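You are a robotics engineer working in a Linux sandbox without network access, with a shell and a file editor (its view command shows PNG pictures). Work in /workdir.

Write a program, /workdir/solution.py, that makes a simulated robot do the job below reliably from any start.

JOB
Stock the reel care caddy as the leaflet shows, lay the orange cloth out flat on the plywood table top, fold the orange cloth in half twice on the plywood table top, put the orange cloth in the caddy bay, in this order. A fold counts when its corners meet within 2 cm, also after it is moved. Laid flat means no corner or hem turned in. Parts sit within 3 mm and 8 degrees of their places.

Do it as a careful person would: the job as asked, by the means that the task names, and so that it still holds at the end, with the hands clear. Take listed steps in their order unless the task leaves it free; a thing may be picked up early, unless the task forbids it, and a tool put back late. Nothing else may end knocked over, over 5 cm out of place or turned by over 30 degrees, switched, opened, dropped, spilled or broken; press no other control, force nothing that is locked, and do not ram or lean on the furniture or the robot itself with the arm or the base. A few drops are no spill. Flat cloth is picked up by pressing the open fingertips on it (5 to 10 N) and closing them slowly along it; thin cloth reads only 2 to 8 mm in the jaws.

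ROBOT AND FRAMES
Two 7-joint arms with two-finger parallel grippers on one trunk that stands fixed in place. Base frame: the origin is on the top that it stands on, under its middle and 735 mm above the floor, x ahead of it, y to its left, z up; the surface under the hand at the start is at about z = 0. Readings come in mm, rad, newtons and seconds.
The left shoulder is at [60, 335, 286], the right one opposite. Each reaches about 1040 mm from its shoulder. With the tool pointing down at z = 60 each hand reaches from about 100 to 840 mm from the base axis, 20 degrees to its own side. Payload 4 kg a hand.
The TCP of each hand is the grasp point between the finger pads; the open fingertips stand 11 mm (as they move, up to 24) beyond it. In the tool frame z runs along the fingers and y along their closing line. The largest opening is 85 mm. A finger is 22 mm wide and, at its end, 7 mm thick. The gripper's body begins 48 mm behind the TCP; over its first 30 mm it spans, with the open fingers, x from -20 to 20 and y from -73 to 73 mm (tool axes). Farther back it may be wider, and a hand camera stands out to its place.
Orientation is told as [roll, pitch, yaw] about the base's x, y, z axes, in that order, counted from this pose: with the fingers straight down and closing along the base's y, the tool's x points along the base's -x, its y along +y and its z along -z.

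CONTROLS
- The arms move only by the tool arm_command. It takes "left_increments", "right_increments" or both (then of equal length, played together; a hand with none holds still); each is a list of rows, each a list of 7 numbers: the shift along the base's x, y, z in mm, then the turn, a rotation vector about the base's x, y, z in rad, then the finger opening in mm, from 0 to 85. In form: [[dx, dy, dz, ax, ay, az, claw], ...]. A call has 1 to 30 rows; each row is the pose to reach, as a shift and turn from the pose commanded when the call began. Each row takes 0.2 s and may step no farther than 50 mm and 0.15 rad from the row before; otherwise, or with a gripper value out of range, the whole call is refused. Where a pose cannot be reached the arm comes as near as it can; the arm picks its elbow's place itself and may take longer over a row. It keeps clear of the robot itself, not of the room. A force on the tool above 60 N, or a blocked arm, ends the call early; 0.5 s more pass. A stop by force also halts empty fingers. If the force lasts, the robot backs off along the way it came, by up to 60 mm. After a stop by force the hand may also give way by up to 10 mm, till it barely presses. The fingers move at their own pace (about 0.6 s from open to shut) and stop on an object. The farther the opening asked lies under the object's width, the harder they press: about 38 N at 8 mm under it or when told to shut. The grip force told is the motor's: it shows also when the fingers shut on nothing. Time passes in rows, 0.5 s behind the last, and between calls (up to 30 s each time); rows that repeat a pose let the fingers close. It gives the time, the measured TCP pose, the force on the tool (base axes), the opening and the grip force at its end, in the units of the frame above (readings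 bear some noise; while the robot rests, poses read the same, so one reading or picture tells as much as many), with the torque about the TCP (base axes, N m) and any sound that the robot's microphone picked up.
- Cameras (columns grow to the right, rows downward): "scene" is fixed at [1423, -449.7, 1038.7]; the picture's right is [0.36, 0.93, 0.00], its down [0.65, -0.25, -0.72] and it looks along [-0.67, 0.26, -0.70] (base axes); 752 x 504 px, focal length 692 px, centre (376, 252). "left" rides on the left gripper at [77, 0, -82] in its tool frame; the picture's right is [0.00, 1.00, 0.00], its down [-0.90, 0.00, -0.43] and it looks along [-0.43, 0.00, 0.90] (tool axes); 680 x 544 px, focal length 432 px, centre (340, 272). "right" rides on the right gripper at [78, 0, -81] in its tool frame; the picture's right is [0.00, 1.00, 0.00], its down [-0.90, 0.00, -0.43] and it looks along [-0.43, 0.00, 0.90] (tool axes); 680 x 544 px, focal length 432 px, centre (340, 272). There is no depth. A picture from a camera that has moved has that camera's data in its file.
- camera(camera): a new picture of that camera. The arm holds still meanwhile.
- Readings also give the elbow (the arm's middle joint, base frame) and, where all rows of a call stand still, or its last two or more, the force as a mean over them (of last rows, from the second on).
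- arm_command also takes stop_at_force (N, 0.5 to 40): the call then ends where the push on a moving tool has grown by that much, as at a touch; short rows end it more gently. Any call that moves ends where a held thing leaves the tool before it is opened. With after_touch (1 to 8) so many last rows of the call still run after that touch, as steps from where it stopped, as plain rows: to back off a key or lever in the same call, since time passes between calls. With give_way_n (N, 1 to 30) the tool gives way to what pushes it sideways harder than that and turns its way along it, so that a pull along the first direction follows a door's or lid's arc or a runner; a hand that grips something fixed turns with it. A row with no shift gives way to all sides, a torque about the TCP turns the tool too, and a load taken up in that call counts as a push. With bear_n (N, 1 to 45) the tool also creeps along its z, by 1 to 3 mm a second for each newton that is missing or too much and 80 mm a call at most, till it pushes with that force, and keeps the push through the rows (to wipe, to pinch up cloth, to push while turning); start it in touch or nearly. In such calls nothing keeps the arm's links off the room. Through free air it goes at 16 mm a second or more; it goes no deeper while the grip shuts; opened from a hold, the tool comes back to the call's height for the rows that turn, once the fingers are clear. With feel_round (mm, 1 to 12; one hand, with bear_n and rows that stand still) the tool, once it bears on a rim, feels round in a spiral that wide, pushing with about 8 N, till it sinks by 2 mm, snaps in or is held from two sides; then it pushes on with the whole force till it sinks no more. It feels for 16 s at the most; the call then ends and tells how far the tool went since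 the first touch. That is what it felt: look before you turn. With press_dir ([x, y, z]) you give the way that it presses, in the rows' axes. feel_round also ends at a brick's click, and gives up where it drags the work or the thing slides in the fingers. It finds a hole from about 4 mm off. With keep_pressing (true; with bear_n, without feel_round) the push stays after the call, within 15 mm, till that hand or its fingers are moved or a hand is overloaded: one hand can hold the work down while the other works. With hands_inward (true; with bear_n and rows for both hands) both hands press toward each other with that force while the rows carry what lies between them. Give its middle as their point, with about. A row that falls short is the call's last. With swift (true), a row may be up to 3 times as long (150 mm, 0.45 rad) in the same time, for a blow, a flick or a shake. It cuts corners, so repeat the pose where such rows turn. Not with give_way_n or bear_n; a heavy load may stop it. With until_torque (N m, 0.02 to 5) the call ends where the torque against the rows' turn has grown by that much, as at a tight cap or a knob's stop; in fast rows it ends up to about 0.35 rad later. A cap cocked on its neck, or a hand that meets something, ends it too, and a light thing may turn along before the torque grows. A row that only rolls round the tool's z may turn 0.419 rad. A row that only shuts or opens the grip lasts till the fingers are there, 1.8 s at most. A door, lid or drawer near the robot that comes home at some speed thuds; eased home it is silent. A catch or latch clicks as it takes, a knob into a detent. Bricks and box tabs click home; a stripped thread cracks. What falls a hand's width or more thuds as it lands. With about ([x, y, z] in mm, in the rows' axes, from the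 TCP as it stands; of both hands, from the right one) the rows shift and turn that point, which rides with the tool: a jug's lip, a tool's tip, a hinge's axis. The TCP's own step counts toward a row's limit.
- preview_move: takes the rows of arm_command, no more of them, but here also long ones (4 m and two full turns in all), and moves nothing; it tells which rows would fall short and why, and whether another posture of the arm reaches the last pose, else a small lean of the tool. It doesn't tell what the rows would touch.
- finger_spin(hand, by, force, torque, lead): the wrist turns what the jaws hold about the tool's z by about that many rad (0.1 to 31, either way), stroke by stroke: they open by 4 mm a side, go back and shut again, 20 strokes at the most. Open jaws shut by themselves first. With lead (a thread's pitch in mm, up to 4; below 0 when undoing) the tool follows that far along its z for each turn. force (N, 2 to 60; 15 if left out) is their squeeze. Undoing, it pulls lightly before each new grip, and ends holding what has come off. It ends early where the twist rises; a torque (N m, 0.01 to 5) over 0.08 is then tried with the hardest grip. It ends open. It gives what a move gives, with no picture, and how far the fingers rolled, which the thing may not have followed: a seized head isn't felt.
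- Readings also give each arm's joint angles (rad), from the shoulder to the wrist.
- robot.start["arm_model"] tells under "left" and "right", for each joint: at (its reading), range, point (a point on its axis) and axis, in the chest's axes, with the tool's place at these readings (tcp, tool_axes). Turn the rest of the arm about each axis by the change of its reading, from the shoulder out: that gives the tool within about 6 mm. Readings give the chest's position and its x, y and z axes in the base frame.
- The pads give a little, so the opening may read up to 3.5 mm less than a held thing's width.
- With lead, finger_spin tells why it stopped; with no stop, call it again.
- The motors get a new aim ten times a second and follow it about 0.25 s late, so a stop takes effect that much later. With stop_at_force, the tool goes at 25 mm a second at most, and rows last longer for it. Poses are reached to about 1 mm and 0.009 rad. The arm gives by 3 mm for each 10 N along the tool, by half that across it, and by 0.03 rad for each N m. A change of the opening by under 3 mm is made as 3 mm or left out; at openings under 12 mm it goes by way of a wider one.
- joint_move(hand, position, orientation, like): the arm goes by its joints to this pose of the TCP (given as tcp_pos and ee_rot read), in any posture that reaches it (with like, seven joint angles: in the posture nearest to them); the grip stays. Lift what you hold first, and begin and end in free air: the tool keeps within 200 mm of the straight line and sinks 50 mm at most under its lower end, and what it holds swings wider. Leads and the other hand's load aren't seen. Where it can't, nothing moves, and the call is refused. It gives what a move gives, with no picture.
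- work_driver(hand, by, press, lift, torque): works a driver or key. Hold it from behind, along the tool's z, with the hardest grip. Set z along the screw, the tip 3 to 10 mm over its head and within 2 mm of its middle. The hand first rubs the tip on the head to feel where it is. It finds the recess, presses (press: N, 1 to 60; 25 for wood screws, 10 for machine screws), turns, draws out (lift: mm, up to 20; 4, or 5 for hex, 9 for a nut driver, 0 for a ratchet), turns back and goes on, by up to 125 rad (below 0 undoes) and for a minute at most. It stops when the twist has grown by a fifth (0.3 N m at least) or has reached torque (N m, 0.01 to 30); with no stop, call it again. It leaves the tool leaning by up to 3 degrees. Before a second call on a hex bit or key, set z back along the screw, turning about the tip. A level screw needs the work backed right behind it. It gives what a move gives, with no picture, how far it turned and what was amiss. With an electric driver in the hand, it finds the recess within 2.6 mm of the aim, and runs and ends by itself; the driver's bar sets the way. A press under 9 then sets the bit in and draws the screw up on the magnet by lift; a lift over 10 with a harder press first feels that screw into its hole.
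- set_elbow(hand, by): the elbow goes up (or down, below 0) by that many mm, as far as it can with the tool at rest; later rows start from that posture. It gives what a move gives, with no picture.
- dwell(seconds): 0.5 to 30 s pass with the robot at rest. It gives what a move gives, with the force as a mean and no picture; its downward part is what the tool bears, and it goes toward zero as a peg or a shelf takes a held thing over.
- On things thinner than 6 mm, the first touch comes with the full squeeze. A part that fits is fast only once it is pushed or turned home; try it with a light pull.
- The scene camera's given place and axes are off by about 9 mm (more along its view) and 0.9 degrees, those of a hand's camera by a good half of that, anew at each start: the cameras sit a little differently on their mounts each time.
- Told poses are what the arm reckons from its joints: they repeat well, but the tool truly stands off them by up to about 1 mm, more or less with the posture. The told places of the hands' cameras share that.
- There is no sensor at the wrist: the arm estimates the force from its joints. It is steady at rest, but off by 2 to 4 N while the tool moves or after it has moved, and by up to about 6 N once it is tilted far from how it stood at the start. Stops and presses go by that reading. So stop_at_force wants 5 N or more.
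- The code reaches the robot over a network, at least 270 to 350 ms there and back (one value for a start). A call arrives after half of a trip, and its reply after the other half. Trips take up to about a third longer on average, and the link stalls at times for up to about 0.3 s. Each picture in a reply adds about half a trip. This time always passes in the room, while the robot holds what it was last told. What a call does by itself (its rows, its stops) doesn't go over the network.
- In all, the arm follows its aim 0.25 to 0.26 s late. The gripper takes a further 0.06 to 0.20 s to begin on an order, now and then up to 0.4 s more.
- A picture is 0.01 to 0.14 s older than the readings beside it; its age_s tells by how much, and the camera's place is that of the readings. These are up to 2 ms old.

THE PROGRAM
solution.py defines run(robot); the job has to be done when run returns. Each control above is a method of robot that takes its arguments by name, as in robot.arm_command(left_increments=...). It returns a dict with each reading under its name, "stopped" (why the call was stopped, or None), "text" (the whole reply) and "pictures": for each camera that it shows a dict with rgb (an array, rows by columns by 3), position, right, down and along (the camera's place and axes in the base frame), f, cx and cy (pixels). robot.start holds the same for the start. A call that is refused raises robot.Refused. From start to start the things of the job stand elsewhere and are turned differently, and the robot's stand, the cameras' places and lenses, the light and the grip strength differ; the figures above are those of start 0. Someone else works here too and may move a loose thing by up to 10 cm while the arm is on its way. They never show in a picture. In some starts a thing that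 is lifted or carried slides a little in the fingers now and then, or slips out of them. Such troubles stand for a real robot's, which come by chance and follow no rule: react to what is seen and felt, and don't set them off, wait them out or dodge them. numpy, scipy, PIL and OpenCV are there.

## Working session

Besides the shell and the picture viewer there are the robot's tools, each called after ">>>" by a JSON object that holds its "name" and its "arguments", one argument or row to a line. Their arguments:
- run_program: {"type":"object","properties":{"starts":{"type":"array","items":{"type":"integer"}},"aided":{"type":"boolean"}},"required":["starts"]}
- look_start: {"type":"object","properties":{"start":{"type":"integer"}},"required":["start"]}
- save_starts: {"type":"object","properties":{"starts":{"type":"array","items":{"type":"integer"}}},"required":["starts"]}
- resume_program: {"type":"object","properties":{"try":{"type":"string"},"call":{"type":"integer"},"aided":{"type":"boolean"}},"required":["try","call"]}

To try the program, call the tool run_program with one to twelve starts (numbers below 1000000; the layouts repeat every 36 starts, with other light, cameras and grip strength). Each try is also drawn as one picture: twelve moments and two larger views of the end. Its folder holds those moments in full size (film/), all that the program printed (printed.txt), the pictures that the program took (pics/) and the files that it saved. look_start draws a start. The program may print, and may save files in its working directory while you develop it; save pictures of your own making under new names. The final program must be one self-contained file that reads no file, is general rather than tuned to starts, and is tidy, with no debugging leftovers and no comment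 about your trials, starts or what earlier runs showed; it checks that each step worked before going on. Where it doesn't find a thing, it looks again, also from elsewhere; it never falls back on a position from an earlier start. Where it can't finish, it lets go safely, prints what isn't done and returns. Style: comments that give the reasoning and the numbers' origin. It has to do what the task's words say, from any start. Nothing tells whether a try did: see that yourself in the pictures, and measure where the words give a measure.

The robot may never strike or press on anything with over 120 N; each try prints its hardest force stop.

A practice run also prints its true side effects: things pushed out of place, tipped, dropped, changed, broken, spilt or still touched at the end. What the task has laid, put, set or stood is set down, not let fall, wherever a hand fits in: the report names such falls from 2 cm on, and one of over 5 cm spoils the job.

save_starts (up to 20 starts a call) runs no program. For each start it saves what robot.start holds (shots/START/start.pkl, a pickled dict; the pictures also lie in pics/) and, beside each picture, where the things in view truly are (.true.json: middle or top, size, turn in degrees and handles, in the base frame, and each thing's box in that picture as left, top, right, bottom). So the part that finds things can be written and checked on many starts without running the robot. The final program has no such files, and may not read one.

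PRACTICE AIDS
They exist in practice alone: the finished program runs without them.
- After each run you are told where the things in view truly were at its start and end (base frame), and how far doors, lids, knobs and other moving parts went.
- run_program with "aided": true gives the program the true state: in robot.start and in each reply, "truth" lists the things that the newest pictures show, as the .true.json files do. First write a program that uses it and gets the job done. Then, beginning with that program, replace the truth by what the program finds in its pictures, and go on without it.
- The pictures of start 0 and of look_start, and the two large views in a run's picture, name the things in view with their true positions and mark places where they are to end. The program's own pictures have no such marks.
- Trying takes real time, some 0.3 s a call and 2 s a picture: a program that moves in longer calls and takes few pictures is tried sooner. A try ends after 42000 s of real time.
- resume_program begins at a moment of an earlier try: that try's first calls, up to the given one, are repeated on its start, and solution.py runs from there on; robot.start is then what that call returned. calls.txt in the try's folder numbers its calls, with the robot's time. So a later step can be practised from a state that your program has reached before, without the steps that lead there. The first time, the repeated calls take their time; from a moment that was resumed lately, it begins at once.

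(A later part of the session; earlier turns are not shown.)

```bash
cd /workdir; ls; ls src dev runs | head -120; wc -l src/*
```

```text
dev
pics
runs
shots
solution.py
src
start0
tmp
dev:
build.sh
e1.py
e2.py
e3.py
e4.py
hook.py
lib0.py
load.py
looks.py
m1.py
mont.py
t1.py
t10.py
t11.py
t12.py
t13.py
t14.py
t15.py
t16.py
t17.py
t2.py
t3.py
t4.py
t5.py
t6.py
t7.py
t8.py
t9.py
vis1.py
x1.py
x2.py

runs:
002_start1
004_start0
005_start0
005_start2
005_start29
005_start8
006_start10
006_start13
006_start17
006_start2
006_start22
006_start29
006_start30
006_start7
007_start1
007_start3
007_start31
007_start34
007_start5
008_start0
008_start1
008_start10
008_start13
008_start15
008_start2
008_start24
008_start3
008_start31
008_start33
008_start5
008_start7
009_start0
009_start1
009_start15
009_start2
009_start24
009_start3
009_start31
009_start33
009_start4
009_start5
009_start6
009_start7
010_start0
010_start1
010_start15
010_start2
010_start24
010_start3
010_start31
010_start33
010_start4
010_start5
010_start6
010_start7

src:
10_head.py
20_view.py
25_arms.py
30_caddy.py
40_parts.py
50_bench.py
60_stock.py
70_outline.py
75_plan.py
80_cloth.py
90_run.py
   70 src/10_head.py
   52 src/20_view.py
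  163 src/25_arms.py
  136 src/30_caddy.py
  260 src/40_parts.py
  215 src/50_bench.py
  346 src/60_stock.py
  107 src/70_outline.py
  160 src/75_plan.py
  205 src/80_cloth.py
    6 src/90_run.py
 1720 total
```

```bash
cd /workdir; cat src/10_head.py src/20_view.py src/25_arms.py
```

```text
"""Stock the reel care caddy, spread the orange cloth, fold it twice and lay it in the bay.

Lengths are in mm and angles in rad unless a name says degrees. Caddy coordinates are
(u, v, z): from the caddy's middle, u along the rack toward its smallest hole, v toward
the rack and the leaflet behind it, z up from the table.
"""
import itertools
from collections import namedtuple

import cv2
import numpy as np
from scipy.ndimage import (binary_fill_holes, distance_transform_edt, gaussian_filter1d,
                           map_coordinates, maximum_filter1d)
from scipy.optimize import least_squares, minimize
from scipy.spatial.transform import Rotation as Rot

UP = np.array([0.0, 0.0, 1.0])
HANDS = ("left", "right")


class Trouble(Exception):
    """A step can't be finished; the text says what is missing."""


def unit(v):
    v = np.asarray(v, float)
    return v / np.maximum(np.linalg.norm(v, axis=-1, keepdims=True), 1e-9)


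def dist(a, b):
    return float(np.linalg.norm(np.asarray(a, float) - np.asarray(b, float)))


def at(p, z):
    """The point over p at the height z."""
    return np.array([p[0], p[1], z], float)


def heading(v):
    return float(np.arctan2(v[1], v[0]))


def toward(angle):
    return np.array([np.cos(angle), np.sin(angle), 0.0])


def wrap(angle, period=2 * np.pi):
    return (angle + period / 2) % period - period / 2


def turn(angle):
    c, s = np.cos(angle), np.sin(angle)
    return np.array([[c, -s, 0.0], [s, c, 0.0], [0.0, 0.0, 1.0]])


def to_base(pose, points):
    """Points of a frame that lies at pose (x, y, yaw) on the table, in the base frame."""
    return np.asarray(points, float) @ turn(pose[2]).T + at(pose, 0)


def from_base(pose, points):
    return (np.asarray(points, float) - at(pose, 0)) @ turn(pose[2])


def grid(centre, half, step, z):
    """Level grid of points: rows run along y, columns along x."""
    x, y = np.meshgrid(*(np.arange(-h, h + step / 2, step) for h in half))
    return np.stack([x + centre[0], y + centre[1], np.full(x.shape, float(z))], -1)


# ---------------------------------------------------------------------------- pictures

class View:
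    """One picture of a hand camera. mount (shift, turn) corrects the camera's told place."""

    def __init__(self, picture, mount):
        self.rgb, self.f = picture["rgb"], picture["f"]
        self.middle = np.array([picture["cx"], picture["cy"]]) - 0.5
        axes = np.column_stack([picture[k] for k in ("right", "down", "along")])
        self.told = np.array(picture["position"], float), Rot.from_matrix(axes).as_matrix()
        self.place(mount)
        # In logarithms, light and colour cast are offsets and drop out of differences.
        self.log = np.log(cv2.GaussianBlur(self.rgb.astype(np.float32), (0, 0), 0.8) + 6)
        self.grey = self.log.mean(2)
        self.slopes = [cv2.Sobel(self.log, cv2.CV_32F, *order) / 8 for order in ((1, 0), (0, 1))]

    def place(self, mount):
        p, R = self.told
        self.p, self.R = p + R @ mount[:3], R @ Rot.from_rotvec(mount[3:]).as_matrix()
        return self

    def project(self, points):
        q = (np.asarray(points, float) - self.p) @ self.R
        return self.middle + self.f * q[..., :2] / np.maximum(q[..., 2:], 1e-3)

    def on_level(self, pixels, z):
        """Where the rays through these pixels meet the level z."""
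        flat = (np.asarray(pixels, float) - self.middle) / self.f
        ray = np.concatenate([flat, np.ones(flat.shape[:-1] + (1,))], -1) @ self.R.T
        return self.p + ray * (z - self.p[2]) / ray[..., 2:]

    def sees(self, pixels):
        """False outside the picture and behind the wide-open fingers and the palm."""
        u, v = pixels[..., 0], pixels[..., 1]
        height, width = self.grey.shape
        side, low = np.abs(u - self.middle[0]) / self.f, (v - self.middle[1]) / self.f
        fingers = (low > 0.07) & (side > 0.24) & (side < 0.43 + low) | (low > 0.58)
        return (u > 3) & (u < width - 4) & (v > 3) & (v < height - 4) & ~fingers

    def sample(self, image, pixels):
        flat = pixels.reshape(-1, 2).astype(np.float32)
        rows = np.resize(flat, (len(flat) // 1000 + 1, 1000, 2))   # remap wants a table
        out = cv2.remap(image, rows, None, cv2.INTER_LINEAR, borderMode=cv2.BORDER_REPLICATE)
        out = out.reshape((-1,) + image.shape[2:])[:len(flat)]
        return out.reshape(pixels.shape[:-1] + image.shape[2:])

    def tones(self, reference):
        """Red over green, green over blue and brightness, each against a reference colour."""
        r, g, b = cv2.split(self.log - reference.astype(np.float32))
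        return cv2.merge([r - g, g - b, (r + g + b) / 3])


# ---------------------------------------------------------------------------- the arms

# A pose is [x, y, z, facing, lean x, lean y, opening]: facing is the heading of the tool's
# x (the camera's side), lean the way and the angle that the fingers point off plumb.
SHOULDER = {"left": np.array([60.0, 335.0, 286.0]), "right": np.array([60.0, -335.0, 286.0])}
WRIST_BACK = 310.0      # from the TCP back to the wrist's centre, by the arm model
LONGEST = 712.0         # shoulder to wrist; the straight arm has 735 and is singular there
SHORTEST = 290.0        # the elbow's limit allows 243
CAMERA, CAMERA_PITCH = np.array([77.5, 0.0, -81.5]), 0.445
WIDE = 85.0
DOWN_AXES = np.diag([-1.0, 1.0, -1.0])   # the tool's axes at roll = pitch = yaw = 0


def pose_at(p, facing, lean=(0, 0), opening=WIDE):
    return np.array([p[0], p[1], p[2], facing, lean[0], lean[1], opening], float)


def changed(pose, z=None, opening=None, by=(0, 0, 0)):
    pose = pose + [*by, 0, 0, 0, 0]
    pose[2] = pose[2] if z is None else z
    pose[6] = pose[6] if opening is None else opening
    return pose


def leaning(pose):
    return cv2.Rodrigues(np.array([pose[5], -pose[4], 0.0]))[0]


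def axes_of(pose):
    c, s = np.cos(pose[3]), np.sin(pose[3])
    return leaning(pose) @ np.array([[c, s, 0.0], [s, -c, 0.0], [0.0, 0.0, -1.0]])


def tip_drop(pose):
    """How far the fingertips' lowest corner lies under the TCP; they advance as they close."""
    x, y, z = axes_of(pose)[2]
    return -z * (24 - 13 * (max(pose[6] - 10, 0) / 75) ** 2) + 11 * abs(x) + (pose[6] / 2 + 7) * abs(y)


def outward(hand, p):
    """Level direction from the hand's shoulder to the point."""
    return unit(at(p[:3] - SHOULDER[hand], 0))


def least_lean(hand, p, way):
    """The least lean toward way that keeps the wrist in reach (cosine rule); inf if none does."""
    d = p[:3] - SHOULDER[hand]
    need = (d @ d + WRIST_BACK ** 2 - LONGEST ** 2) / (2 * WRIST_BACK)
    most = np.hypot(d @ way, d[2])
    if need > most:
        return np.inf
    return max(0.0, np.arcsin(max(need / most, -1.0)) - np.arctan2(-d[2], d @ way))


def reaching(hand, pose):
    """The pose, leaning away from the shoulder by as much more as the arm needs to get there."""
    way = outward(hand, pose)
    for extra in np.arange(0, 1.3, 0.02):
        tried = pose + [0, 0, 0, 0, *(extra * way[:2]), 0]
        if dist(pose[:3] - WRIST_BACK * axes_of(tried)[:, 2], SHOULDER[hand]) <= LONGEST + 0.5:
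            break
    return tried


def overlook(hand, spot, height):
    """A pose whose camera sees the spot from that height, as nearly from above as it can."""
    way = outward(hand, at(spot, 0))
    for back in sorted(range(-200, 600, 20), key=lambda b: abs(b - 60)):
        # Aiming 0.13 rad short puts the spot in the half of the picture free of fingers.
        pose = pose_at((0, 0, 0), heading(way),
                       way * (CAMERA_PITCH + np.arctan2(back, height) - 0.13))
        pose[:3] = at(spot, height) - back * way - axes_of(pose) @ CAMERA
        arm = pose[:3] - WRIST_BACK * axes_of(pose)[:, 2] - SHOULDER[hand]
        if np.linalg.norm(arm) <= LONGEST and arm @ way > 160:   # not over the first joint
            return pose
    return None


def parking(hand):
    return pose_at((380, np.sign(SHOULDER[hand][1]) * 400, 450), 0)


class Rig:
    """Both arms and their cameras, moved by absolute poses."""

    def __init__(self, robot):
        self.robot, self.read = robot, robot.start
        self.opening = dict.fromkeys(HANDS, WIDE)
        self.mount = {hand: np.zeros(6) for hand in HANDS}

    def width(self, hand):
        return self.read[hand + "_gripper_width"]

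    def force(self, hand):
        return np.array(self.read[hand + "_force"], float)

    def pose(self, hand):
        R = Rot.from_euler("xyz", self.read[hand + "_ee_rot"]).as_matrix() @ DOWN_AXES
        lean = unit(R[:2, 2]) * np.arccos(np.clip(-R[2, 2], -1, 1))
        pose = pose_at(self.read[hand + "_tcp_pos"], 0, lean, self.opening[hand])
        pose[3] = heading(leaning(pose).T @ R[:, 0])
        return pose

    def note(self, reply):
        self.read = {**self.read, **reply}
        return reply["stopped"]

    def move(self, ways, step=45.0, **options):
        """Pass through each hand's poses, in step with the other; gives why it stopped."""
        # One more row at the end lets the arm come to rest before it is read.
        knots = {hand: np.array([self.pose(hand), *way, way[-1]]) for hand, way in ways.items()}
        counts = 1
        for hand, knot in knots.items():
            # The last joint has its stop where the camera faces the shoulder: never turn past.
            out = np.array([heading(outward(hand, pose)) for pose in knot])
            knot[:, 3] = out + wrap(knot[:, 3] - out)
            change = np.diff(knot, axis=0)
            angle = np.abs(change[:, 3]) + np.linalg.norm(change[:, 4:6], axis=1)
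            shift = np.linalg.norm(change[:, :3], axis=1)
            counts = np.maximum(counts, np.ceil(np.maximum(shift / step, angle / 0.13)))
        rows = {hand: [changed(a + (b - a) * (k + 1) / n, opening=b[6])
                       for a, b, n in zip(knot, knot[1:], counts) for k in range(int(n))]
                for hand, knot in knots.items()}
        for first in range(0, int(counts.sum()), 30):
            call = {}
            for hand, poses in rows.items():
                now, poses = self.pose(hand), poses[first:first + 30]
                call[hand + "_increments"] = [
                    [*(pose[:3] - now[:3]).tolist(),
                     *Rot.from_matrix(axes_of(pose) @ axes_of(now).T).as_rotvec().tolist(),
                     float(pose[6])] for pose in poses]
                self.opening[hand] = poses[-1][6]
            stopped = self.note(self.robot.arm_command(**call, **options))
            if stopped:
                return stopped
        return None

    def go(self, hand, *poses, **options):
        return self.move({hand: poses}, **options)

    def feel_down(self, hand, pose, force):
        """Go to the pose till something is touched; True if it was reached."""
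        # The force is reckoned from the joints and jumps at times: a real touch stops it twice.
        return not (self.go(hand, pose, stop_at_force=force)
                    and (self.force(hand)[2] > 5 or self.go(hand, pose, stop_at_force=force)))

    def unwind(self, hand):
        """Park by the joints, with the elbow up and the wrist in the middle of its range."""
        pose = parking(hand)
        angles = Rot.from_matrix(axes_of(pose) @ DOWN_AXES).as_euler("xyz")
        self.note(self.robot.joint_move(hand=hand, position=pose[:3].tolist(),
                                        orientation=angles.tolist(),
                                        like=[0, 0.3, 0, 1.3, 0, 1.4, 0]))

    def wait(self, seconds):
        self.note(self.robot.dwell(seconds=seconds))

    def look(self, hand):
        reply = self.robot.camera(camera=hand)
        self.note(reply)
        return View(reply["pictures"][hand], self.mount[hand])
```

```bash
cd /workdir; cat src/50_bench.py src/70_outline.py
```

```text
# --------------------------------------------------------------------------- the bench

# The hand as balls in the tool frame (x, y, z, radius): knuckles, body, camera, wrist.
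HAND_BALLS = np.array([[0, 0, -8, 16], [0, 38, -50, 28], [0, -38, -50, 28], [-12, 0, -100, 45],
                       [75, 0, -97, 32], [55, 22, -152, 35], [55, -22, -152, 35],
                       [0, 0, -160, 48], [0, 0, -230, 52], [0, 0, -310, 66]], float)
UPPER_ARM, FOREARM = 421.0, 314.0
LEAFLET_HEIGHT, LEAFLET_SLOPE = 265.0, np.radians(60)
TALLEST = 95.0          # top of the tallest container in the caddy
WALLS = np.array([at(-CADDY_HALF, 0), at(CADDY_HALF, RACK_Z)])
RACK = np.array([[HOLE_U[0] - 20, HOLE_V - 20, 0], [HOLE_U[-1] + 8, HOLE_V + 20, TALLEST]])
CELL = 5.0


def forearm_of(hand, wrist):
    """From the wrist to the elbow, with the elbow up."""
    span, along = min(dist(wrist, SHOULDER[hand]), LONGEST), unit(wrist - SHOULDER[hand])
    back = (span ** 2 + FOREARM ** 2 - UPPER_ARM ** 2) / (2 * span)
    return unit(UP - along * along[2]) * np.sqrt(max(FOREARM ** 2 - back ** 2, 0)) - along * back


def can_take(hand, pose):
    """Whether the pose is in reach, with the last two joints well off their stops."""
    fingers = axes_of(pose)[:, 2]
    wrist = pose[:3] - WRIST_BACK * fingers
    return bool(SHORTEST <= dist(wrist, SHOULDER[hand]) <= LONGEST + 1
                and np.hypot(*(wrist - SHOULDER[hand])[:2]) > 160
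                and unit(forearm_of(hand, wrist)) @ fingers < 0.25     # a bend under 105 degrees
                and abs(wrap(pose[3] - heading(outward(hand, pose)))) < 2.0)


def arm_balls(hand, pose):
    """Centres and radii of balls that enclose the hand and the forearm."""
    centres = pose[:3] + HAND_BALLS[:, :3] @ axes_of(pose).T
    forearm = centres[-1] + np.outer([0.3, 0.6, 0.9], forearm_of(hand, centres[-1]))
    return np.vstack([centres, forearm]), np.append(HAND_BALLS[:, 3], [55.0] * 3)


def gap_between(poses):
    """The least distance between the two arms at these poses."""
    (a, ra), (b, rb) = (arm_balls(hand, poses[hand]) for hand in HANDS)
    return (np.linalg.norm(a[:, None] - b, axis=2) - ra[:, None] - rb).min()


def outside_box(points, low, high):
    return np.linalg.norm(np.maximum(np.maximum(low - points, points - high), 0), axis=-1)


class Bench:
    """What the pictures have shown of the table: caddy, leaflet and the free top."""

    def __init__(self):
        self.caddy = {}       # by hand: each arm's reckoning is about 1 mm off the other's
        self.white = {}       # by hand: the labels' colour in that camera
        self.cells = grid((500, -100), (750, 850), CELL, 0)
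        self.top = np.zeros(self.cells.shape[:2], bool)
        self.room = None      # distance of each cell from the border of the free top
        self.leaflet = None   # its two ends in u and its foot in v

    def frame(self):
        return np.mean(list(self.caddy.values()), 0)

    def add_view(self, hand, view):
        """Plywood and cloth are warmer than the labels; the floor and the leaflet are not."""
        pixels = view.project(self.cells)
        tones = cv2.GaussianBlur(view.sample(view.tones(self.white[hand]), pixels), (0, 0), 1)
        warm = (tones[..., 0] + tones[..., 1] > 0.13) & (tones[..., 2] > -1.3) & view.sees(pixels)
        warm = cv2.morphologyEx(warm.astype(np.uint8), cv2.MORPH_OPEN, np.ones((5, 5), np.uint8))
        labels = cv2.connectedComponents(warm, connectivity=4)[1]
        self.top |= (labels == np.bincount(labels[warm > 0], minlength=1).argmax()) & (warm > 0)
        local = from_base(self.frame(), self.cells)[..., :2]
        caddy = (np.abs(local) < CADDY_HALF).all(-1)
        free = binary_fill_holes(self.top | caddy) & ~caddy
        self.room = CELL * (distance_transform_edt(free) - distance_transform_edt(~free))
        # The leaflet is what covers the top behind the rack; its ends are sought from outside.
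        def first_covered(u, v):
            line = np.column_stack(np.broadcast_arrays(u, v, 0))
            return line[(self.room_at(to_base(self.frame(), line)) < 0).argmax()]

        foot = min(first_covered(u, np.arange(150, 400, CELL))[1] for u in (-80, -40, 0, 40))
        ends = [first_covered(side * np.arange(400, 0, -CELL), foot + 60)[0] for side in (-1, 1)]
        self.leaflet = (*ends, foot - 15)   # it may stand a little askew

    def shift_caddy(self, hand, pose):
        change = pose - self.caddy[hand]
        self.caddy = {hand: old + change for hand, old in self.caddy.items()}

    def check_caddy(self, hand, view):
        """Correct the caddy's pose by a few mm from a close view; False if it isn't there."""
        share, pose, _ = fit_rack(view, self.caddy[hand])
        if share > 0.1:
            self.shift_caddy(hand, pose)
        return share > 0.1

    def follow_caddy(self, hand, view):
        """Find the caddy anew in a view from above: it stands loose, and someone may move it."""
        for half, spread in ((180, 0.05), (300, 0.6)):
            share, pose, _ = refind_rack(view, self.caddy[hand], half, spread)
            if share > 0.4:
                self.shift_caddy(hand, pose)
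                return True
        return False

    def room_at(self, points):
        """How far these points lie inside the free top; below zero outside it."""
        index = (np.asarray(points)[..., 1::-1] - self.cells[0, 0, 1::-1]) / CELL
        room = map_coordinates(self.room, index.reshape(-1, 2).T, order=1, mode="nearest")
        return room.reshape(index.shape[:-1])

    def clearance(self, hand, pose, tallest_in_bay=0.0):
        """How far the arm keeps off the caddy, what stands in it and the leaflet."""
        centres, radii = arm_balls(hand, pose)
        local = from_base(self.frame(), centres)
        u, v, z = local.T
        first, last, foot = self.leaflet or (-400, 400, CADDY_HALF[1])
        face = (foot - v) * np.sin(LEAFLET_SLOPE) + z * np.cos(LEAFLET_SLOPE)
        aside = np.maximum(first - u, u - last)
        front = np.maximum(face, z - LEAFLET_HEIGHT)
        leaflet = np.where((aside > 0) & (front > 0), np.hypot(aside, front),
                           np.maximum(aside, front))
        walls = outside_box(local, WALLS[0], at(WALLS[1], max(RACK_Z, tallest_in_bay)))
        return (np.minimum.reduce([leaflet, walls, outside_box(local, *RACK)]) - radii).min()


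def route(bench, hand, start, goal, lowest):
    """Up, across and down to the goal, crossing no lower than lowest and clear of the bench."""
    for z in np.arange(lowest, 451, 30):
        ends = [reaching(hand, changed(pose, z=max(pose[2], z))) for pose in (start, goal)]
        ends[0][3] = ends[1][3] + wrap(ends[0][3] - ends[1][3])
        if all(bench.clearance(hand, pose, TALLEST) > 15 for pose in np.linspace(*ends, 12)[1:-1]):
            break
    return [changed(ends[0], opening=start[6]), ends[1], goal]


def travel(rig, bench, hand, goal, lowest=130.0):
    return rig.go(hand, *route(bench, hand, rig.pose(hand), goal, lowest))


def park(rig, bench, hand):
    if dist(rig.pose(hand)[:3], parking(hand)[:3]) > 20:
        travel(rig, bench, hand, parking(hand))


def above(hand, p, turned=0.0):
    """Fingers down over the point, the camera turned by so much from the far side."""
    return reaching(hand, pose_at(p, heading(outward(hand, p)) + turned))


def find_caddy(rig, bench, hand):
    """Look over the table, spot by spot, till the rack shows; gives the caddy's rough pose."""
    for spot in ((400, -80), (400, 200), (400, -380), (700, 150), (700, -300)):
        pose = overlook(hand, spot, 560)
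        if pose is None:
            continue
        travel(rig, bench, hand, pose) if bench.caddy else rig.go(hand, pose)
        view = rig.look(hand)
        share, caddy, edges = fit_rack(
            view, find_rack(view, spot, 450, np.radians(np.arange(0, 360, 3)))[1], True)
        if share > 0.45:
            return caddy, (view, edges)
    raise Trouble("the caddy wasn't found")


def calibrate(rig, bench, hand):
    """Find the caddy, and from views of its rack the camera's true mount.

    Turning the hand tells the mount's shift from the caddy's, moving it tells their turns apart.
    """
    caddy, overview = find_caddy(rig, bench, hand)
    sightings = [overview]
    for u, z, turned in ((70, 260, -1.2), (0, 320, 0), (-70, 240, 1.2), (-60, 300, 0.6),
                         (60, 260, -0.6), (0, 250, 0)):
        rig.go(hand, above(hand, to_base(caddy, (u, 60, z)), turned))
        rig.wait(0.5)
        view = rig.look(hand)
        share, _, edges = refind_rack(view, caddy, 180, 0.05, True)
        if share > 0.45:
            sightings.append((view, edges))
        if len(sightings) >= 4:
            pose, mount, misfits = fit_mount(sightings, caddy)
            if max(misfits) < 0.5:   # pixels
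                rig.mount[hand], bench.caddy[hand] = mount, pose
                bench.white[hand] = label_white(overview[0].place(mount), pose)
                bench.add_view(hand, overview[0])
                return
            del sightings[int(np.argmax(misfits))]
    raise Trouble(f"the {hand} camera couldn't be calibrated on the caddy")


def nearer_hand(p):
    return min(HANDS, key=lambda hand: dist(p[:2], SHOULDER[hand][:2]))


def other(hand):
    return HANDS[hand == "left"]


def survey(rig):
    """Calibrate both cameras and map the table round the caddy."""
    bench = Bench()
    rig.move({hand: [changed(rig.pose(hand), z=450)] for hand in HANDS})
    for hand in HANDS:
        rig.unwind(hand)
    for hand in HANDS:
        calibrate(rig, bench, hand)
        for u, v in itertools.product((-400, 400), (-170, 170)):
            spot = to_base(bench.caddy[hand], (u, v, 0))
            pose = overlook(hand, spot, 600)
            if spot[0] > 250 and nearer_hand(spot) == hand and pose is not None:
                travel(rig, bench, hand, pose)
                bench.add_view(hand, rig.look(hand))
        park(rig, bench, hand)
    return bench


# -------------------------------------------------------------------- seeing the cloth

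SIDE = 310.0            # the cloth is a square of five checks of 62 mm

# A point of the outline: the way into the cloth there, and how much it is like a true corner.
Corner = namedtuple("Corner", "point inward score")


def fit_line(points):
    """Middle, direction (from the first point to the last) and scatter of the points."""
    middle = points.mean(0)
    _, spread, axes = np.linalg.svd(points - middle, full_matrices=False)
    return (middle, axes[0] * np.sign(axes[0] @ (points[-1] - points[0])),
            spread[1] / np.sqrt(len(points)))


def crossing(a, b):
    """Where two level lines, each (point, direction, ...), meet."""
    return a[0] + a[1] * np.cross(b[0] - a[0], b[1])[2] / (np.cross(a[1], b[1])[2] + 1e-9)


class Outline:
    """The cloth as it lies, seen from above at one cell a millimetre."""

    def __init__(self, cells, mask, whole):
        self.origin, self.whole, self.area = cells[0, 0], whole, float(mask.sum())
        self.centre = cells[mask].mean(0)
        self.depth = distance_transform_edt(mask) - distance_transform_edt(~mask)
        border = cv2.findContours(mask.astype(np.uint8), cv2.RETR_EXTERNAL,
                                  cv2.CHAIN_APPROX_NONE)[0][0][::-1, 0]
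        border = gaussian_filter1d(cells[border[:, 1], border[:, 0]], 1.5, axis=0, mode="wrap")
        length = np.cumsum(np.linalg.norm(border - np.roll(border, 1, 0), axis=1))
        steps = np.arange(length[0], length[-1], 1.0)
        # Counterclockwise, a point each millimetre.
        self.border = np.column_stack([np.interp(steps, length, c) for c in border.T])

    def inside(self, points):
        """How far the points lie inside the outline."""
        index = (points - self.origin)[..., 1::-1]
        return map_coordinates(self.depth, index.reshape(-1, 2).T, order=1,
                               mode="nearest").reshape(index.shape[:-1])

    def corners(self):
        """The outline's tips. A true corner is sharp and square, between straight hems."""
        border, found = self.border, []
        before, after = (unit(s * (np.roll(border, -s * 22, 0) - border)) for s in (-1, 1))
        bend = np.arctan2(np.cross(before, after)[:, 2], (before * after).sum(1))
        for i in np.flatnonzero((bend > 0.45) & (bend == maximum_filter1d(bend, 45, mode="wrap"))):
            a, b = (fit_line(border.take(i + s * np.arange(5, 38), 0, mode="wrap")) for s in (-1, 1))
            misfit = [np.arcsin(a[1] @ b[1]) / 0.3, max(a[2], b[2]) / 1.5,
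                      dist(crossing(a, b), border[i]) / 8]
            found.append(Corner(border[i], unit(a[1] + b[1]), 1 / (1 + np.square(misfit).sum())))
        return found

    def quad(self):
        """The four-cornered figure that fits the outline, counterclockwise."""
        box = cv2.boxPoints(cv2.minAreaRect(self.border[:, :2].astype(np.float32)))
        quad = np.array([at(p, self.origin[2]) for p in box])
        for _ in range(2):
            lines = []
            for a, b in zip(quad, np.roll(quad, -1, 0)):
                marks = np.linspace(a, b, 50)[4:-4]
                nearest = np.linalg.norm(marks[:, None] - self.border, axis=2).argmin(1)
                lines.append(fit_line(self.border[nearest]))
            quad = np.array([crossing(lines[k - 1], lines[k]) for k in range(4)])
        return quad

    def lies_as(self, long, short):
        """How far the outline is from a rectangle of that size: sides, diagonals, corners."""
        quad = self.quad()
        sides = np.linalg.norm(quad - np.roll(quad, -1, 0), axis=1)
        wanted = np.roll([long, short] * 2, int(sides[::2].sum() < sides[1::2].sum()))
        return (sides - wanted, dist(quad[0], quad[2]) - dist(quad[1], quad[3]),
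                -self.inside(quad))


def box_corners(low, high):
    return np.array(list(itertools.product(*zip(low, high))), float)


def see_cloth(view, bench, hand, centre):
    """The largest patch on the table that is much redder than the plywood, or None."""
    cells = grid(centre, (400, 400), 1.0, 2.0)
    pixels = view.project(cells)
    # The caddy's wood and the red tube are as red as the cloth: leave them out.
    covered = np.zeros(view.grey.shape, np.float32)
    for box in (WALLS, RACK):
        hull = view.project(to_base(bench.caddy[hand], box_corners(box[0] - 2, box[1] + 2)))
        cv2.fillConvexPoly(covered, cv2.convexHull(hull.clip(-9999, 9999).astype(np.int32)), 1.0)
    room, seen = bench.room_at(cells), view.sees(pixels)
    usable = seen & (view.sample(covered, pixels) < 0.5) & (room > -30)
    if (usable & (room > 10)).sum() < 20000:
        return None
    red = view.sample(view.tones(bench.white[hand])[..., 0].copy(), pixels)
    # The cloth lies 0.33 over the plywood in this tone; its border is half way up.
    mask = (red > np.percentile(red[usable & (room > 10)], 25) + 0.18) & usable
    mask = cv2.morphologyEx(mask.astype(np.uint8), cv2.MORPH_OPEN, np.ones((3, 3), np.uint8))
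    labels = cv2.connectedComponents(mask, connectivity=4)[1]
    mask = binary_fill_holes(labels == np.bincount(labels[(mask > 0) & (room > 0)],
                                                   minlength=2).argmax())
    if not 0.08 < mask.sum() / SIDE ** 2 < 1.5:
        return None
    rim = cv2.dilate(mask.astype(np.uint8), np.ones((5, 5), np.uint8)) > 0
    whole = seen[rim].all() and not (rim[[0, -1]].any() or rim[:, [0, -1]].any())
    return Outline(cells, mask, whole)
```

```bash
cd /workdir; cat src/75_plan.py src/80_cloth.py src/90_run.py
```

```text
# ------------------------------------------------------------- planning with the cloth

PINCH = 36.0            # opening that gathers enough cloth to hold, and no more
CARRY = 32.0            # TCP height at which the shut fingertips skim the table

# Where the held line comes to rest: its middle, its heading, and the way the cloth trails.
Lane = namedtuple("Lane", "middle heading trail")


def fingertip(pose):
    """The spot that the shut fingers pinch: of leaning ones it is toward their lower edge."""
    x, _, z = axes_of(pose).T
    return pose[:3] + 24 * z - 8 * np.clip(x[2] / 0.15, -1, 1) * x


def tips_at(point, facing, lean, opening=0.0):
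    pose = pose_at(point, facing, lean, opening)
    return changed(pose, by=point - fingertip(pose))


def pinch_poses(bench, hand, point, closing):
    """(cost, pose) of pinches there. Both fingertips must touch, so it leans only across them."""
    for facing in (closing - np.pi / 2, closing + np.pi / 2):
        twist = wrap(facing - heading(outward(hand, point)))
        for lean in np.radians([0, 8, -8, 16, -16, 24, -24, 32, -32, 40, -40]) * (abs(twist) < 2.2):
            pose = tips_at(point, facing, toward(facing) * lean, PINCH)
            pose[2] = point[2] + tip_drop(pose)
            if can_take(hand, pose) and bench.clearance(hand, pose) > 4:
                yield 3 * lean ** 2 + 0.03 * twist ** 2, pose


def pinch_pairs(bench, first, second):
    """(cost, poses by hand), cheapest first, for two lists of (cost, point, closing)."""
    pairs = []
    for hands in (HANDS, HANDS[::-1]):
        options = [sorted(((cost + extra, pose) for cost, point, closing in spots
                           if dist(point[:2], SHOULDER[hand][:2]) < 940
                           for extra, pose in pinch_poses(bench, hand, point, closing)),
                          key=lambda option: option[0])[:14]
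                   for hand, spots in zip(hands, (first, second))]
        pairs += [(a[0] + b[0], dict(zip(hands, (a[1], b[1]))))
                  for a, b in itertools.product(*options)]
    for cost, poses in sorted(pairs, key=lambda pair: pair[0]):
        if gap_between(poses) > 10:
            yield cost, poses


def corner_spots(outline, corner):
    """(cost, point, closing) of pinches near the tip that have both fingertips on the cloth."""
    points = grid(corner.point, (60, 60), 3, corner.point[2]).reshape(-1, 3)
    spots = []
    for closing in heading(corner.inward) + np.radians(np.arange(0, 180, 22.5)):
        pads = np.array([toward(closing) * s * (PINCH / 2 + 5) + toward(closing + np.pi / 2) * t
                         for s in (-1, 0, 1) for t in (-9, 9)])
        good = points[(outline.inside(points[:, None] + pads) > 1.5).all(1)]
        if len(good):
            away = np.linalg.norm(good - corner.point, axis=1)
            spots.append((away.min() / 30, good[away.argmin()], closing))
    return spots


class Hold:
    """The hands on the cloth as one rigid frame: it turns as a whole, so nothing is twisted."""

    def __init__(self, poses):
        self.hands = list(poses)
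        tips = np.array([fingertip(pose) for pose in poses.values()])
        self.middle, self.span = at(tips.mean(0), 0), dist(tips[0, :2], tips[-1, :2])
        self.heading = heading(tips[-1] - tips[0]) if self.span else poses[self.hands[0]][3]
        self.facings = [pose[3] - self.heading for pose in poses.values()]
        # Hands that are close together keep leaning apart; any other lean is only for reach.
        self.leans = [pose[4:6] @ toward(self.heading)[:2] * (0 < self.span < 220)
                      for pose in poses.values()]

    def poses(self, middle, angle, lean=np.zeros(3), opening=0.0):
        """The hands' poses with the pinches' middle there and their line at that heading."""
        poses = {}
        for hand, side, facing, apart in zip(self.hands, (-0.5, 0.5), self.facings, self.leans):
            point = middle + toward(angle) * side * self.span
            for extra in np.arange(0, 1.3, 0.04):
                pose = tips_at(point, angle + facing,
                               lean + toward(angle) * apart + outward(hand, point) * extra, opening)
                if dist(pose[:3] - WRIST_BACK * axes_of(pose)[:, 2], SHOULDER[hand]) <= LONGEST:
                    break
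            poses[hand] = pose
        return poses


def workable(bench, poses, margin=8):
    return (all(can_take(hand, pose) and bench.clearance(hand, pose) > margin
                for hand, pose in poses.items()) and (len(poses) < 2 or gap_between(poses) > 6))


def laying(lane, length):
    """Where the pinches' middle passes: down at 45 degrees, so the hem trails from its first
    touch, and then a short drag that pulls the cloth straight."""
    return [lane.middle + lane.trail * back + UP * up
            for back, up in ((length + 40, length + 25), (length / 2 + 35, length / 2 + 20),
                             (40, 22), (15, 10), (0, 6))]


def lanes(bench, hold, sides, length, width):
    """Lanes where cloth of that size, trailing to one of these sides, comes to lie on the free
    top; those first that leave it within easy reach of both arms."""
    middles = bench.cells[::3, ::3].reshape(-1, 3)
    middles = middles[bench.room_at(middles) > 25]
    border = np.array([(a, b) for a in np.linspace(-0.5, 0.5, 7) for b in np.linspace(0, 1, 7)])
    found = []
    for turned, (side, extra) in itertools.product(np.radians(np.arange(-90, 91, 10)), sides):
        along = toward(hold.heading + turned)
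        trail = np.cross(UP, along) * side
        room = bench.room_at(middles[:, None] + border[:, :1] * width * along
                             + (border[:, 1:] * (length + 35) - 20) * trail).min(1)
        cost = extra + 0.25 * abs(turned) + np.maximum(45 - room, 0) / 40
        for hand, end in zip(hold.hands, (-0.5, 0.5)):
            for back, easy in ((0, 700), (length + 40, 800)):
                point = middles + along * end * hold.span + trail * back
                cost = cost + (np.maximum(np.linalg.norm((point - SHOULDER[hand])[:, :2], axis=1)
                                          - easy, 0) / 150) ** 2
        for hand in HANDS:
            cost = cost + np.linalg.norm((middles + trail * length / 2 - SHOULDER[hand])[:, :2],
                                         axis=1) ** 4 / 700 ** 4
        found += [(cost[k], Lane(middles[k], hold.heading + turned, trail))
                  for k in np.argsort(cost + 100 * (room < 15))[:12] if room[k] >= 15]
    for cost, lane in sorted(found, key=lambda entry: entry[0])[:250]:
        way = laying(lane, length)
        midway = hold.poses((way[0] + at(hold.middle, way[0][2])) / 2,
                            (lane.heading + hold.heading) / 2)
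        if (all(workable(bench, hold.poses(p, lane.heading)) for p in (way[-1], way[0], way[1]))
                and workable(bench, midway)):
            yield cost, lane


def fold_pinches(bench, quad, count=1):
    """Pinch pairs at both ends of a line that halves the longer sides, closing across it."""
    pairs = []
    for k in (0, 1):
        a, b, c, d = np.roll(quad, k, 0)
        if dist(a, b) > 0.75 * dist(b, c):
            ends = (a + b) / 2, (c + d) / 2
            inward = unit(ends[1] - ends[0])
            pairs += itertools.islice(pinch_pairs(
                bench, *([(0, end + inward * s * INSET, heading(inward) + np.pi / 2)]
                         for end, s in zip(ends, (1, -1)))), count)
    return sorted(pairs, key=lambda pair: pair[0])


def fold_cost(bench, quad):
    return min([cost for cost, _ in fold_pinches(bench, quad)], default=4.0)


def laid_quad(lane, length, width, ahead=0.0):
    """The corners of cloth that was laid in the lane and reaches so far ahead of the pinches."""
    return np.array([lane.middle + toward(lane.heading) * a * width / 2 + lane.trail * (b - ahead)
                     for a, b in ((-1, 0), (1, 0), (1, length), (-1, length))])


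INSET = 18.0


# ------------------------------------------------------------------ handling the cloth

VARIANT = dict(release="plain", fold_release="plain")


class Folding:
    """Spreads the cloth, folds it twice and lays it in the bay."""

    def __init__(self, rig, bench):
        self.rig, self.bench, self.spot = rig, bench, None
        self.chance = np.random.default_rng(0)

    def look(self):
        """Look down on the cloth till a picture shows all of it; search the table if need be."""
        rig, bench = self.rig, self.bench
        spots = [to_base(bench.frame(), (u, v, 0)) for u, v in
                 ((380, 0), (380, -250), (380, 250), (0, -250), (-380, 0))]
        spots, outline = [self.spot] * (self.spot is not None) + spots, None
        for _ in range(9):
            if not spots:
                break
            spot = spots.pop(0)
            hand = nearer_hand(spot)
            pose = overlook(hand, spot, 520 if outline is None else 600)
            if pose is None:
                continue
            if dist(rig.pose(other(hand))[:3], parking(other(hand))[:3]) > 20:
                park(rig, bench, other(hand))
            travel(rig, bench, hand, pose)
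            view = rig.look(hand)
            outline = see_cloth(view, bench, hand, spot)
            if outline is not None:
                self.spot = outline.centre
                if outline.whole:
                    return outline
                spots.insert(0, outline.centre)
        raise Trouble("the cloth wasn't found")

    def holding(self, hand):
        return self.rig.opening[hand] == 0 and self.rig.width(hand) > 1.1

    def pinch(self, poses):
        """Press the open fingertips on the cloth with 7 N and close them slowly along it."""
        rig, bench = self.rig, self.bench
        # The hand that goes farther goes first, so it doesn't pass the other.
        for hand in sorted(poses, key=lambda h: -dist(poses[h][:2], SHOULDER[h][:2])):
            if other(hand) in poses and rig.pose(other(hand))[2] > 300:
                park(rig, bench, other(hand))
            travel(rig, bench, hand, reaching(hand, changed(poses[hand], by=70 * UP)))
        for hand, pose in poses.items():
            for opening in (pose[6], pose[6] + 12):
                pose = changed(pose, opening=opening)
                rig.go(hand, changed(pose, by=22 * UP))
                rig.feel_down(hand, changed(pose, by=3 * UP), 8)
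                here = rig.pose(hand)
                rig.go(hand, *[here] * 5,
                       *(changed(here, opening=opening * k) for k in (0.75, 0.5, 0.25, 0, 0)),
                       bear_n=7, press_dir=[0, 0, -1])
                rig.go(hand, changed(rig.pose(hand), by=8 * UP))
                if self.holding(hand):
                    break
                rig.go(hand, changed(rig.pose(hand), opening=opening))
        return [hand for hand in poses if self.holding(hand)]

    def carry(self, hold, places, step=20.0, **options):
        """Move the hold through these (middle, heading, ...) places."""
        stations = [hold.poses(*place) for place in places]
        for _ in range(3):   # a hand that loses the cloth stops the call
            if not self.rig.move({hand: [poses[hand] for poses in stations] for hand in hold.hands},
                                 step, **options) or options:
                break
            here = self.rig.pose(hold.hands[0])
            nearest = np.argmin([dist(poses[hold.hands[0]][:3], here[:3]) for poses in stations])
            stations = stations[min(nearest + 1, len(stations) - 1):]
        hold.middle, hold.heading = places[-1][:2]

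    def stretch(self, hold):
        """Move the hands apart till the cloth between them is taut."""
        rig, along, widest = self.rig, toward(hold.heading), 1.3 * SIDE
        for _ in range(8):
            hold.span = widest
            self.carry(hold, [(hold.middle, hold.heading)], stop_at_force=6)
            a, b = hold.hands
            hold.span = dist(*(fingertip(rig.pose(hand)) for hand in hold.hands))
            pull = (rig.force(a) - rig.force(b)) @ along / 2
            print("stretch", round(hold.span), round(pull, 1))
            if pull > 3 or hold.span > widest - 5 or not (self.holding(a) and self.holding(b)):
                break
        hold.span -= 4 + 2 * max(pull, 0)   # the arms give by about 1 mm a newton each
        self.carry(hold, [(hold.middle, hold.heading)])

    def lay(self, hold, lane, length, lean=np.zeros(3)):
        way = laying(lane, length)
        turns = np.linspace(0, 1, 6)[1:]
        self.carry(hold, [(hold.middle + (way[0] - hold.middle) * t,
                           hold.heading + (lane.heading - hold.heading) * t) for t in turns])
        self.rig.wait(1.0)   # till it hangs still
        self.carry(hold, [(p, lane.heading, lean * (k > 1)) for k, p in enumerate(way)], step=16)

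    def lift(self, poses, height):
        hold = Hold(poses)
        self.carry(hold, [(at(hold.middle, z), hold.heading) for z in (40, height / 2, height)])
        return hold

    def release(self, hands, opening, away=np.zeros(3)):
        rig = self.rig
        rig.move({hand: [changed(rig.pose(hand), opening=opening)] * 3 for hand in hands})
        rig.move({hand: [reaching(hand, changed(rig.pose(hand), by=by))
                         for by in (away + 15 * UP, away + 110 * UP)] for hand in hands}, 25)

    def spread_plans(self, outline):
        """Ways to hang the cloth from two tips, best first: neighbouring true corners are."""
        corners = outline.corners()
        spots = [corner_spots(outline, corner) for corner in corners]
        pairs = []
        for (a, first), (b, second) in itertools.combinations(zip(corners, spots), 2):
            apart = dist(a.point, b.point) / SIDE
            if first and second and apart > 0.45:
                merit = a.score + b.score + min(apart, 1) - 8 * max(apart - 1.03, 0)
                pairs.append((merit + self.chance.normal(0, 0.05), first, second))
        plans = []
        for merit, first, second in sorted(pairs, key=lambda pair: -pair[0]):
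            if plans and merit < max(plan[0] for plan in plans):
                break
            for cost, poses in itertools.islice(pinch_pairs(self.bench, first, second), 2):
                hold = Hold(poses)
                body = (outline.centre - hold.middle) @ toward(hold.heading + np.pi / 2)
                hold.span, hold.leans = SIDE - 50, [0, 0]
                # Laid to the side that it lay on, it doesn't turn over at the pinches.
                sides = [(np.sign(body), 0), (-np.sign(body), min(abs(body) / 30, 3))]
                for extra, lane in itertools.islice(lanes(self.bench, hold, sides, SIDE - 15, SIDE), 50):
                    extra += fold_cost(self.bench, laid_quad(lane, SIDE, SIDE, 15))
                    plans.append((merit - 0.1 * (cost - 1.6 + 0.5 * max(extra - 2, 0)), poses, lane))
        return sorted(plans, key=lambda plan: -plan[0])

    def spread_once(self, outline):
        rig, bench, plans = self.rig, self.bench, self.spread_plans(outline)
        print("plans", [(round(p[0], 2), [fingertip(q).round() for q in p[1].values()], p[2]) for p in plans[:1]])
        if not plans:
            return self.drag(outline)
        _, poses, lane = plans[0]
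        hands = self.pinch(poses)
        if len(hands) < 2:
            return self.release(poses, PINCH)
        hold = self.lift(poses, 200)
        middle = (hold.middle + lane.middle + lane.trail * SIDE / 2) / 2
        self.carry(hold, [(at(middle, 350), (hold.heading + lane.heading) / 2)])
        if all(map(self.holding, hands)):
            self.stretch(hold)
        hold.leans = [0, 0]
        self.lay(hold, lane, SIDE - 15)
        if VARIANT["release"] == "wipe":
            ways = {}
            for hand in hands:
                here = rig.pose(hand)
                out = axes_of(here)[:, 1] * (axes_of(here)[:, 1] @ unit(
                    unit(at(here[:3] - lane.middle, 0)) - 0.5 * lane.trail))
                ways[hand] = [here] * 4 + [changed(here, opening=48 * k, by=at(out, 0) * 24 * k)
                                           for k in (0.3, 0.5, 0.75, 1, 1)]
            rig.move(ways, bear_n=5, press_dir=[0, 0, -1])
            self.release(hands, 48)
        else:
            self.release(hands, PINCH)
        self.spot = lane.middle + lane.trail * (SIDE / 2 - 15)

    def drag(self, outline):
        """With one hand, hang the cloth from a tip and lay it where both arms reach it."""
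        options = [(cost + extra - 3 * corner.score, hand, pose)
                   for corner in outline.corners() for hand in HANDS
                   for cost, point, closing in corner_spots(outline, corner)
                   for extra, pose in pinch_poses(self.bench, hand, point, closing)]
        for _, hand, pose in sorted(options, key=lambda option: option[0])[:8]:
            for _, lane in lanes(self.bench, Hold({hand: pose}), [(1, 0), (-1, 0)], 1.15 * SIDE, 160):
                print("drag", hand, pose, lane)
                park(self.rig, self.bench, other(hand))
                if self.pinch({hand: pose}):
                    self.lay(self.lift({hand: pose}, 1.15 * SIDE), lane, 1.15 * SIDE)
                    self.spot = lane.middle + lane.trail * SIDE / 2
                return self.release([hand], PINCH)
        raise Trouble("the cloth lies where no hand can pinch it")

    def fold(self, outline, then):
        """Lift the cloth by the line that halves it, so that it hangs double, and lay it down."""
        quad, plans = outline.quad(), []
        for cost, poses in fold_pinches(self.bench, quad, 3):
            hold = Hold(poses)
            width = np.ptp(quad @ toward(hold.heading))
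            for extra, lane in itertools.islice(
                    lanes(self.bench, hold, [(1, 0), (-1, 0)], SIDE / 2, width), 12):
                plans.append((cost + extra + then(laid_quad(lane, SIDE / 2, width, 10)), poses, lane))
        if not plans:
            return False
        cost, poses, lane = min(plans, key=lambda plan: plan[0])
        print("fold", round(cost, 2), poses, lane)
        if len(self.pinch(poses)) == 2:
            lean = lane.trail * 0.55 * (VARIANT["fold_release"] == "lean")
            self.lay(self.lift(poses, SIDE / 2 + 25), lane, SIDE / 2, lean)
            self.spot = lane.middle + lane.trail * SIDE / 4
            if VARIANT["fold_release"] == "lean":
                self.release(poses, 14, -20 * lane.trail)
                return True
        self.release(poses, 24)
        return True


def run(robot):
    rig = Rig(robot)
    bench = survey(rig)
    Stocking(rig, bench).stock()
    for hand in HANDS:
        park(rig, bench, hand)
```

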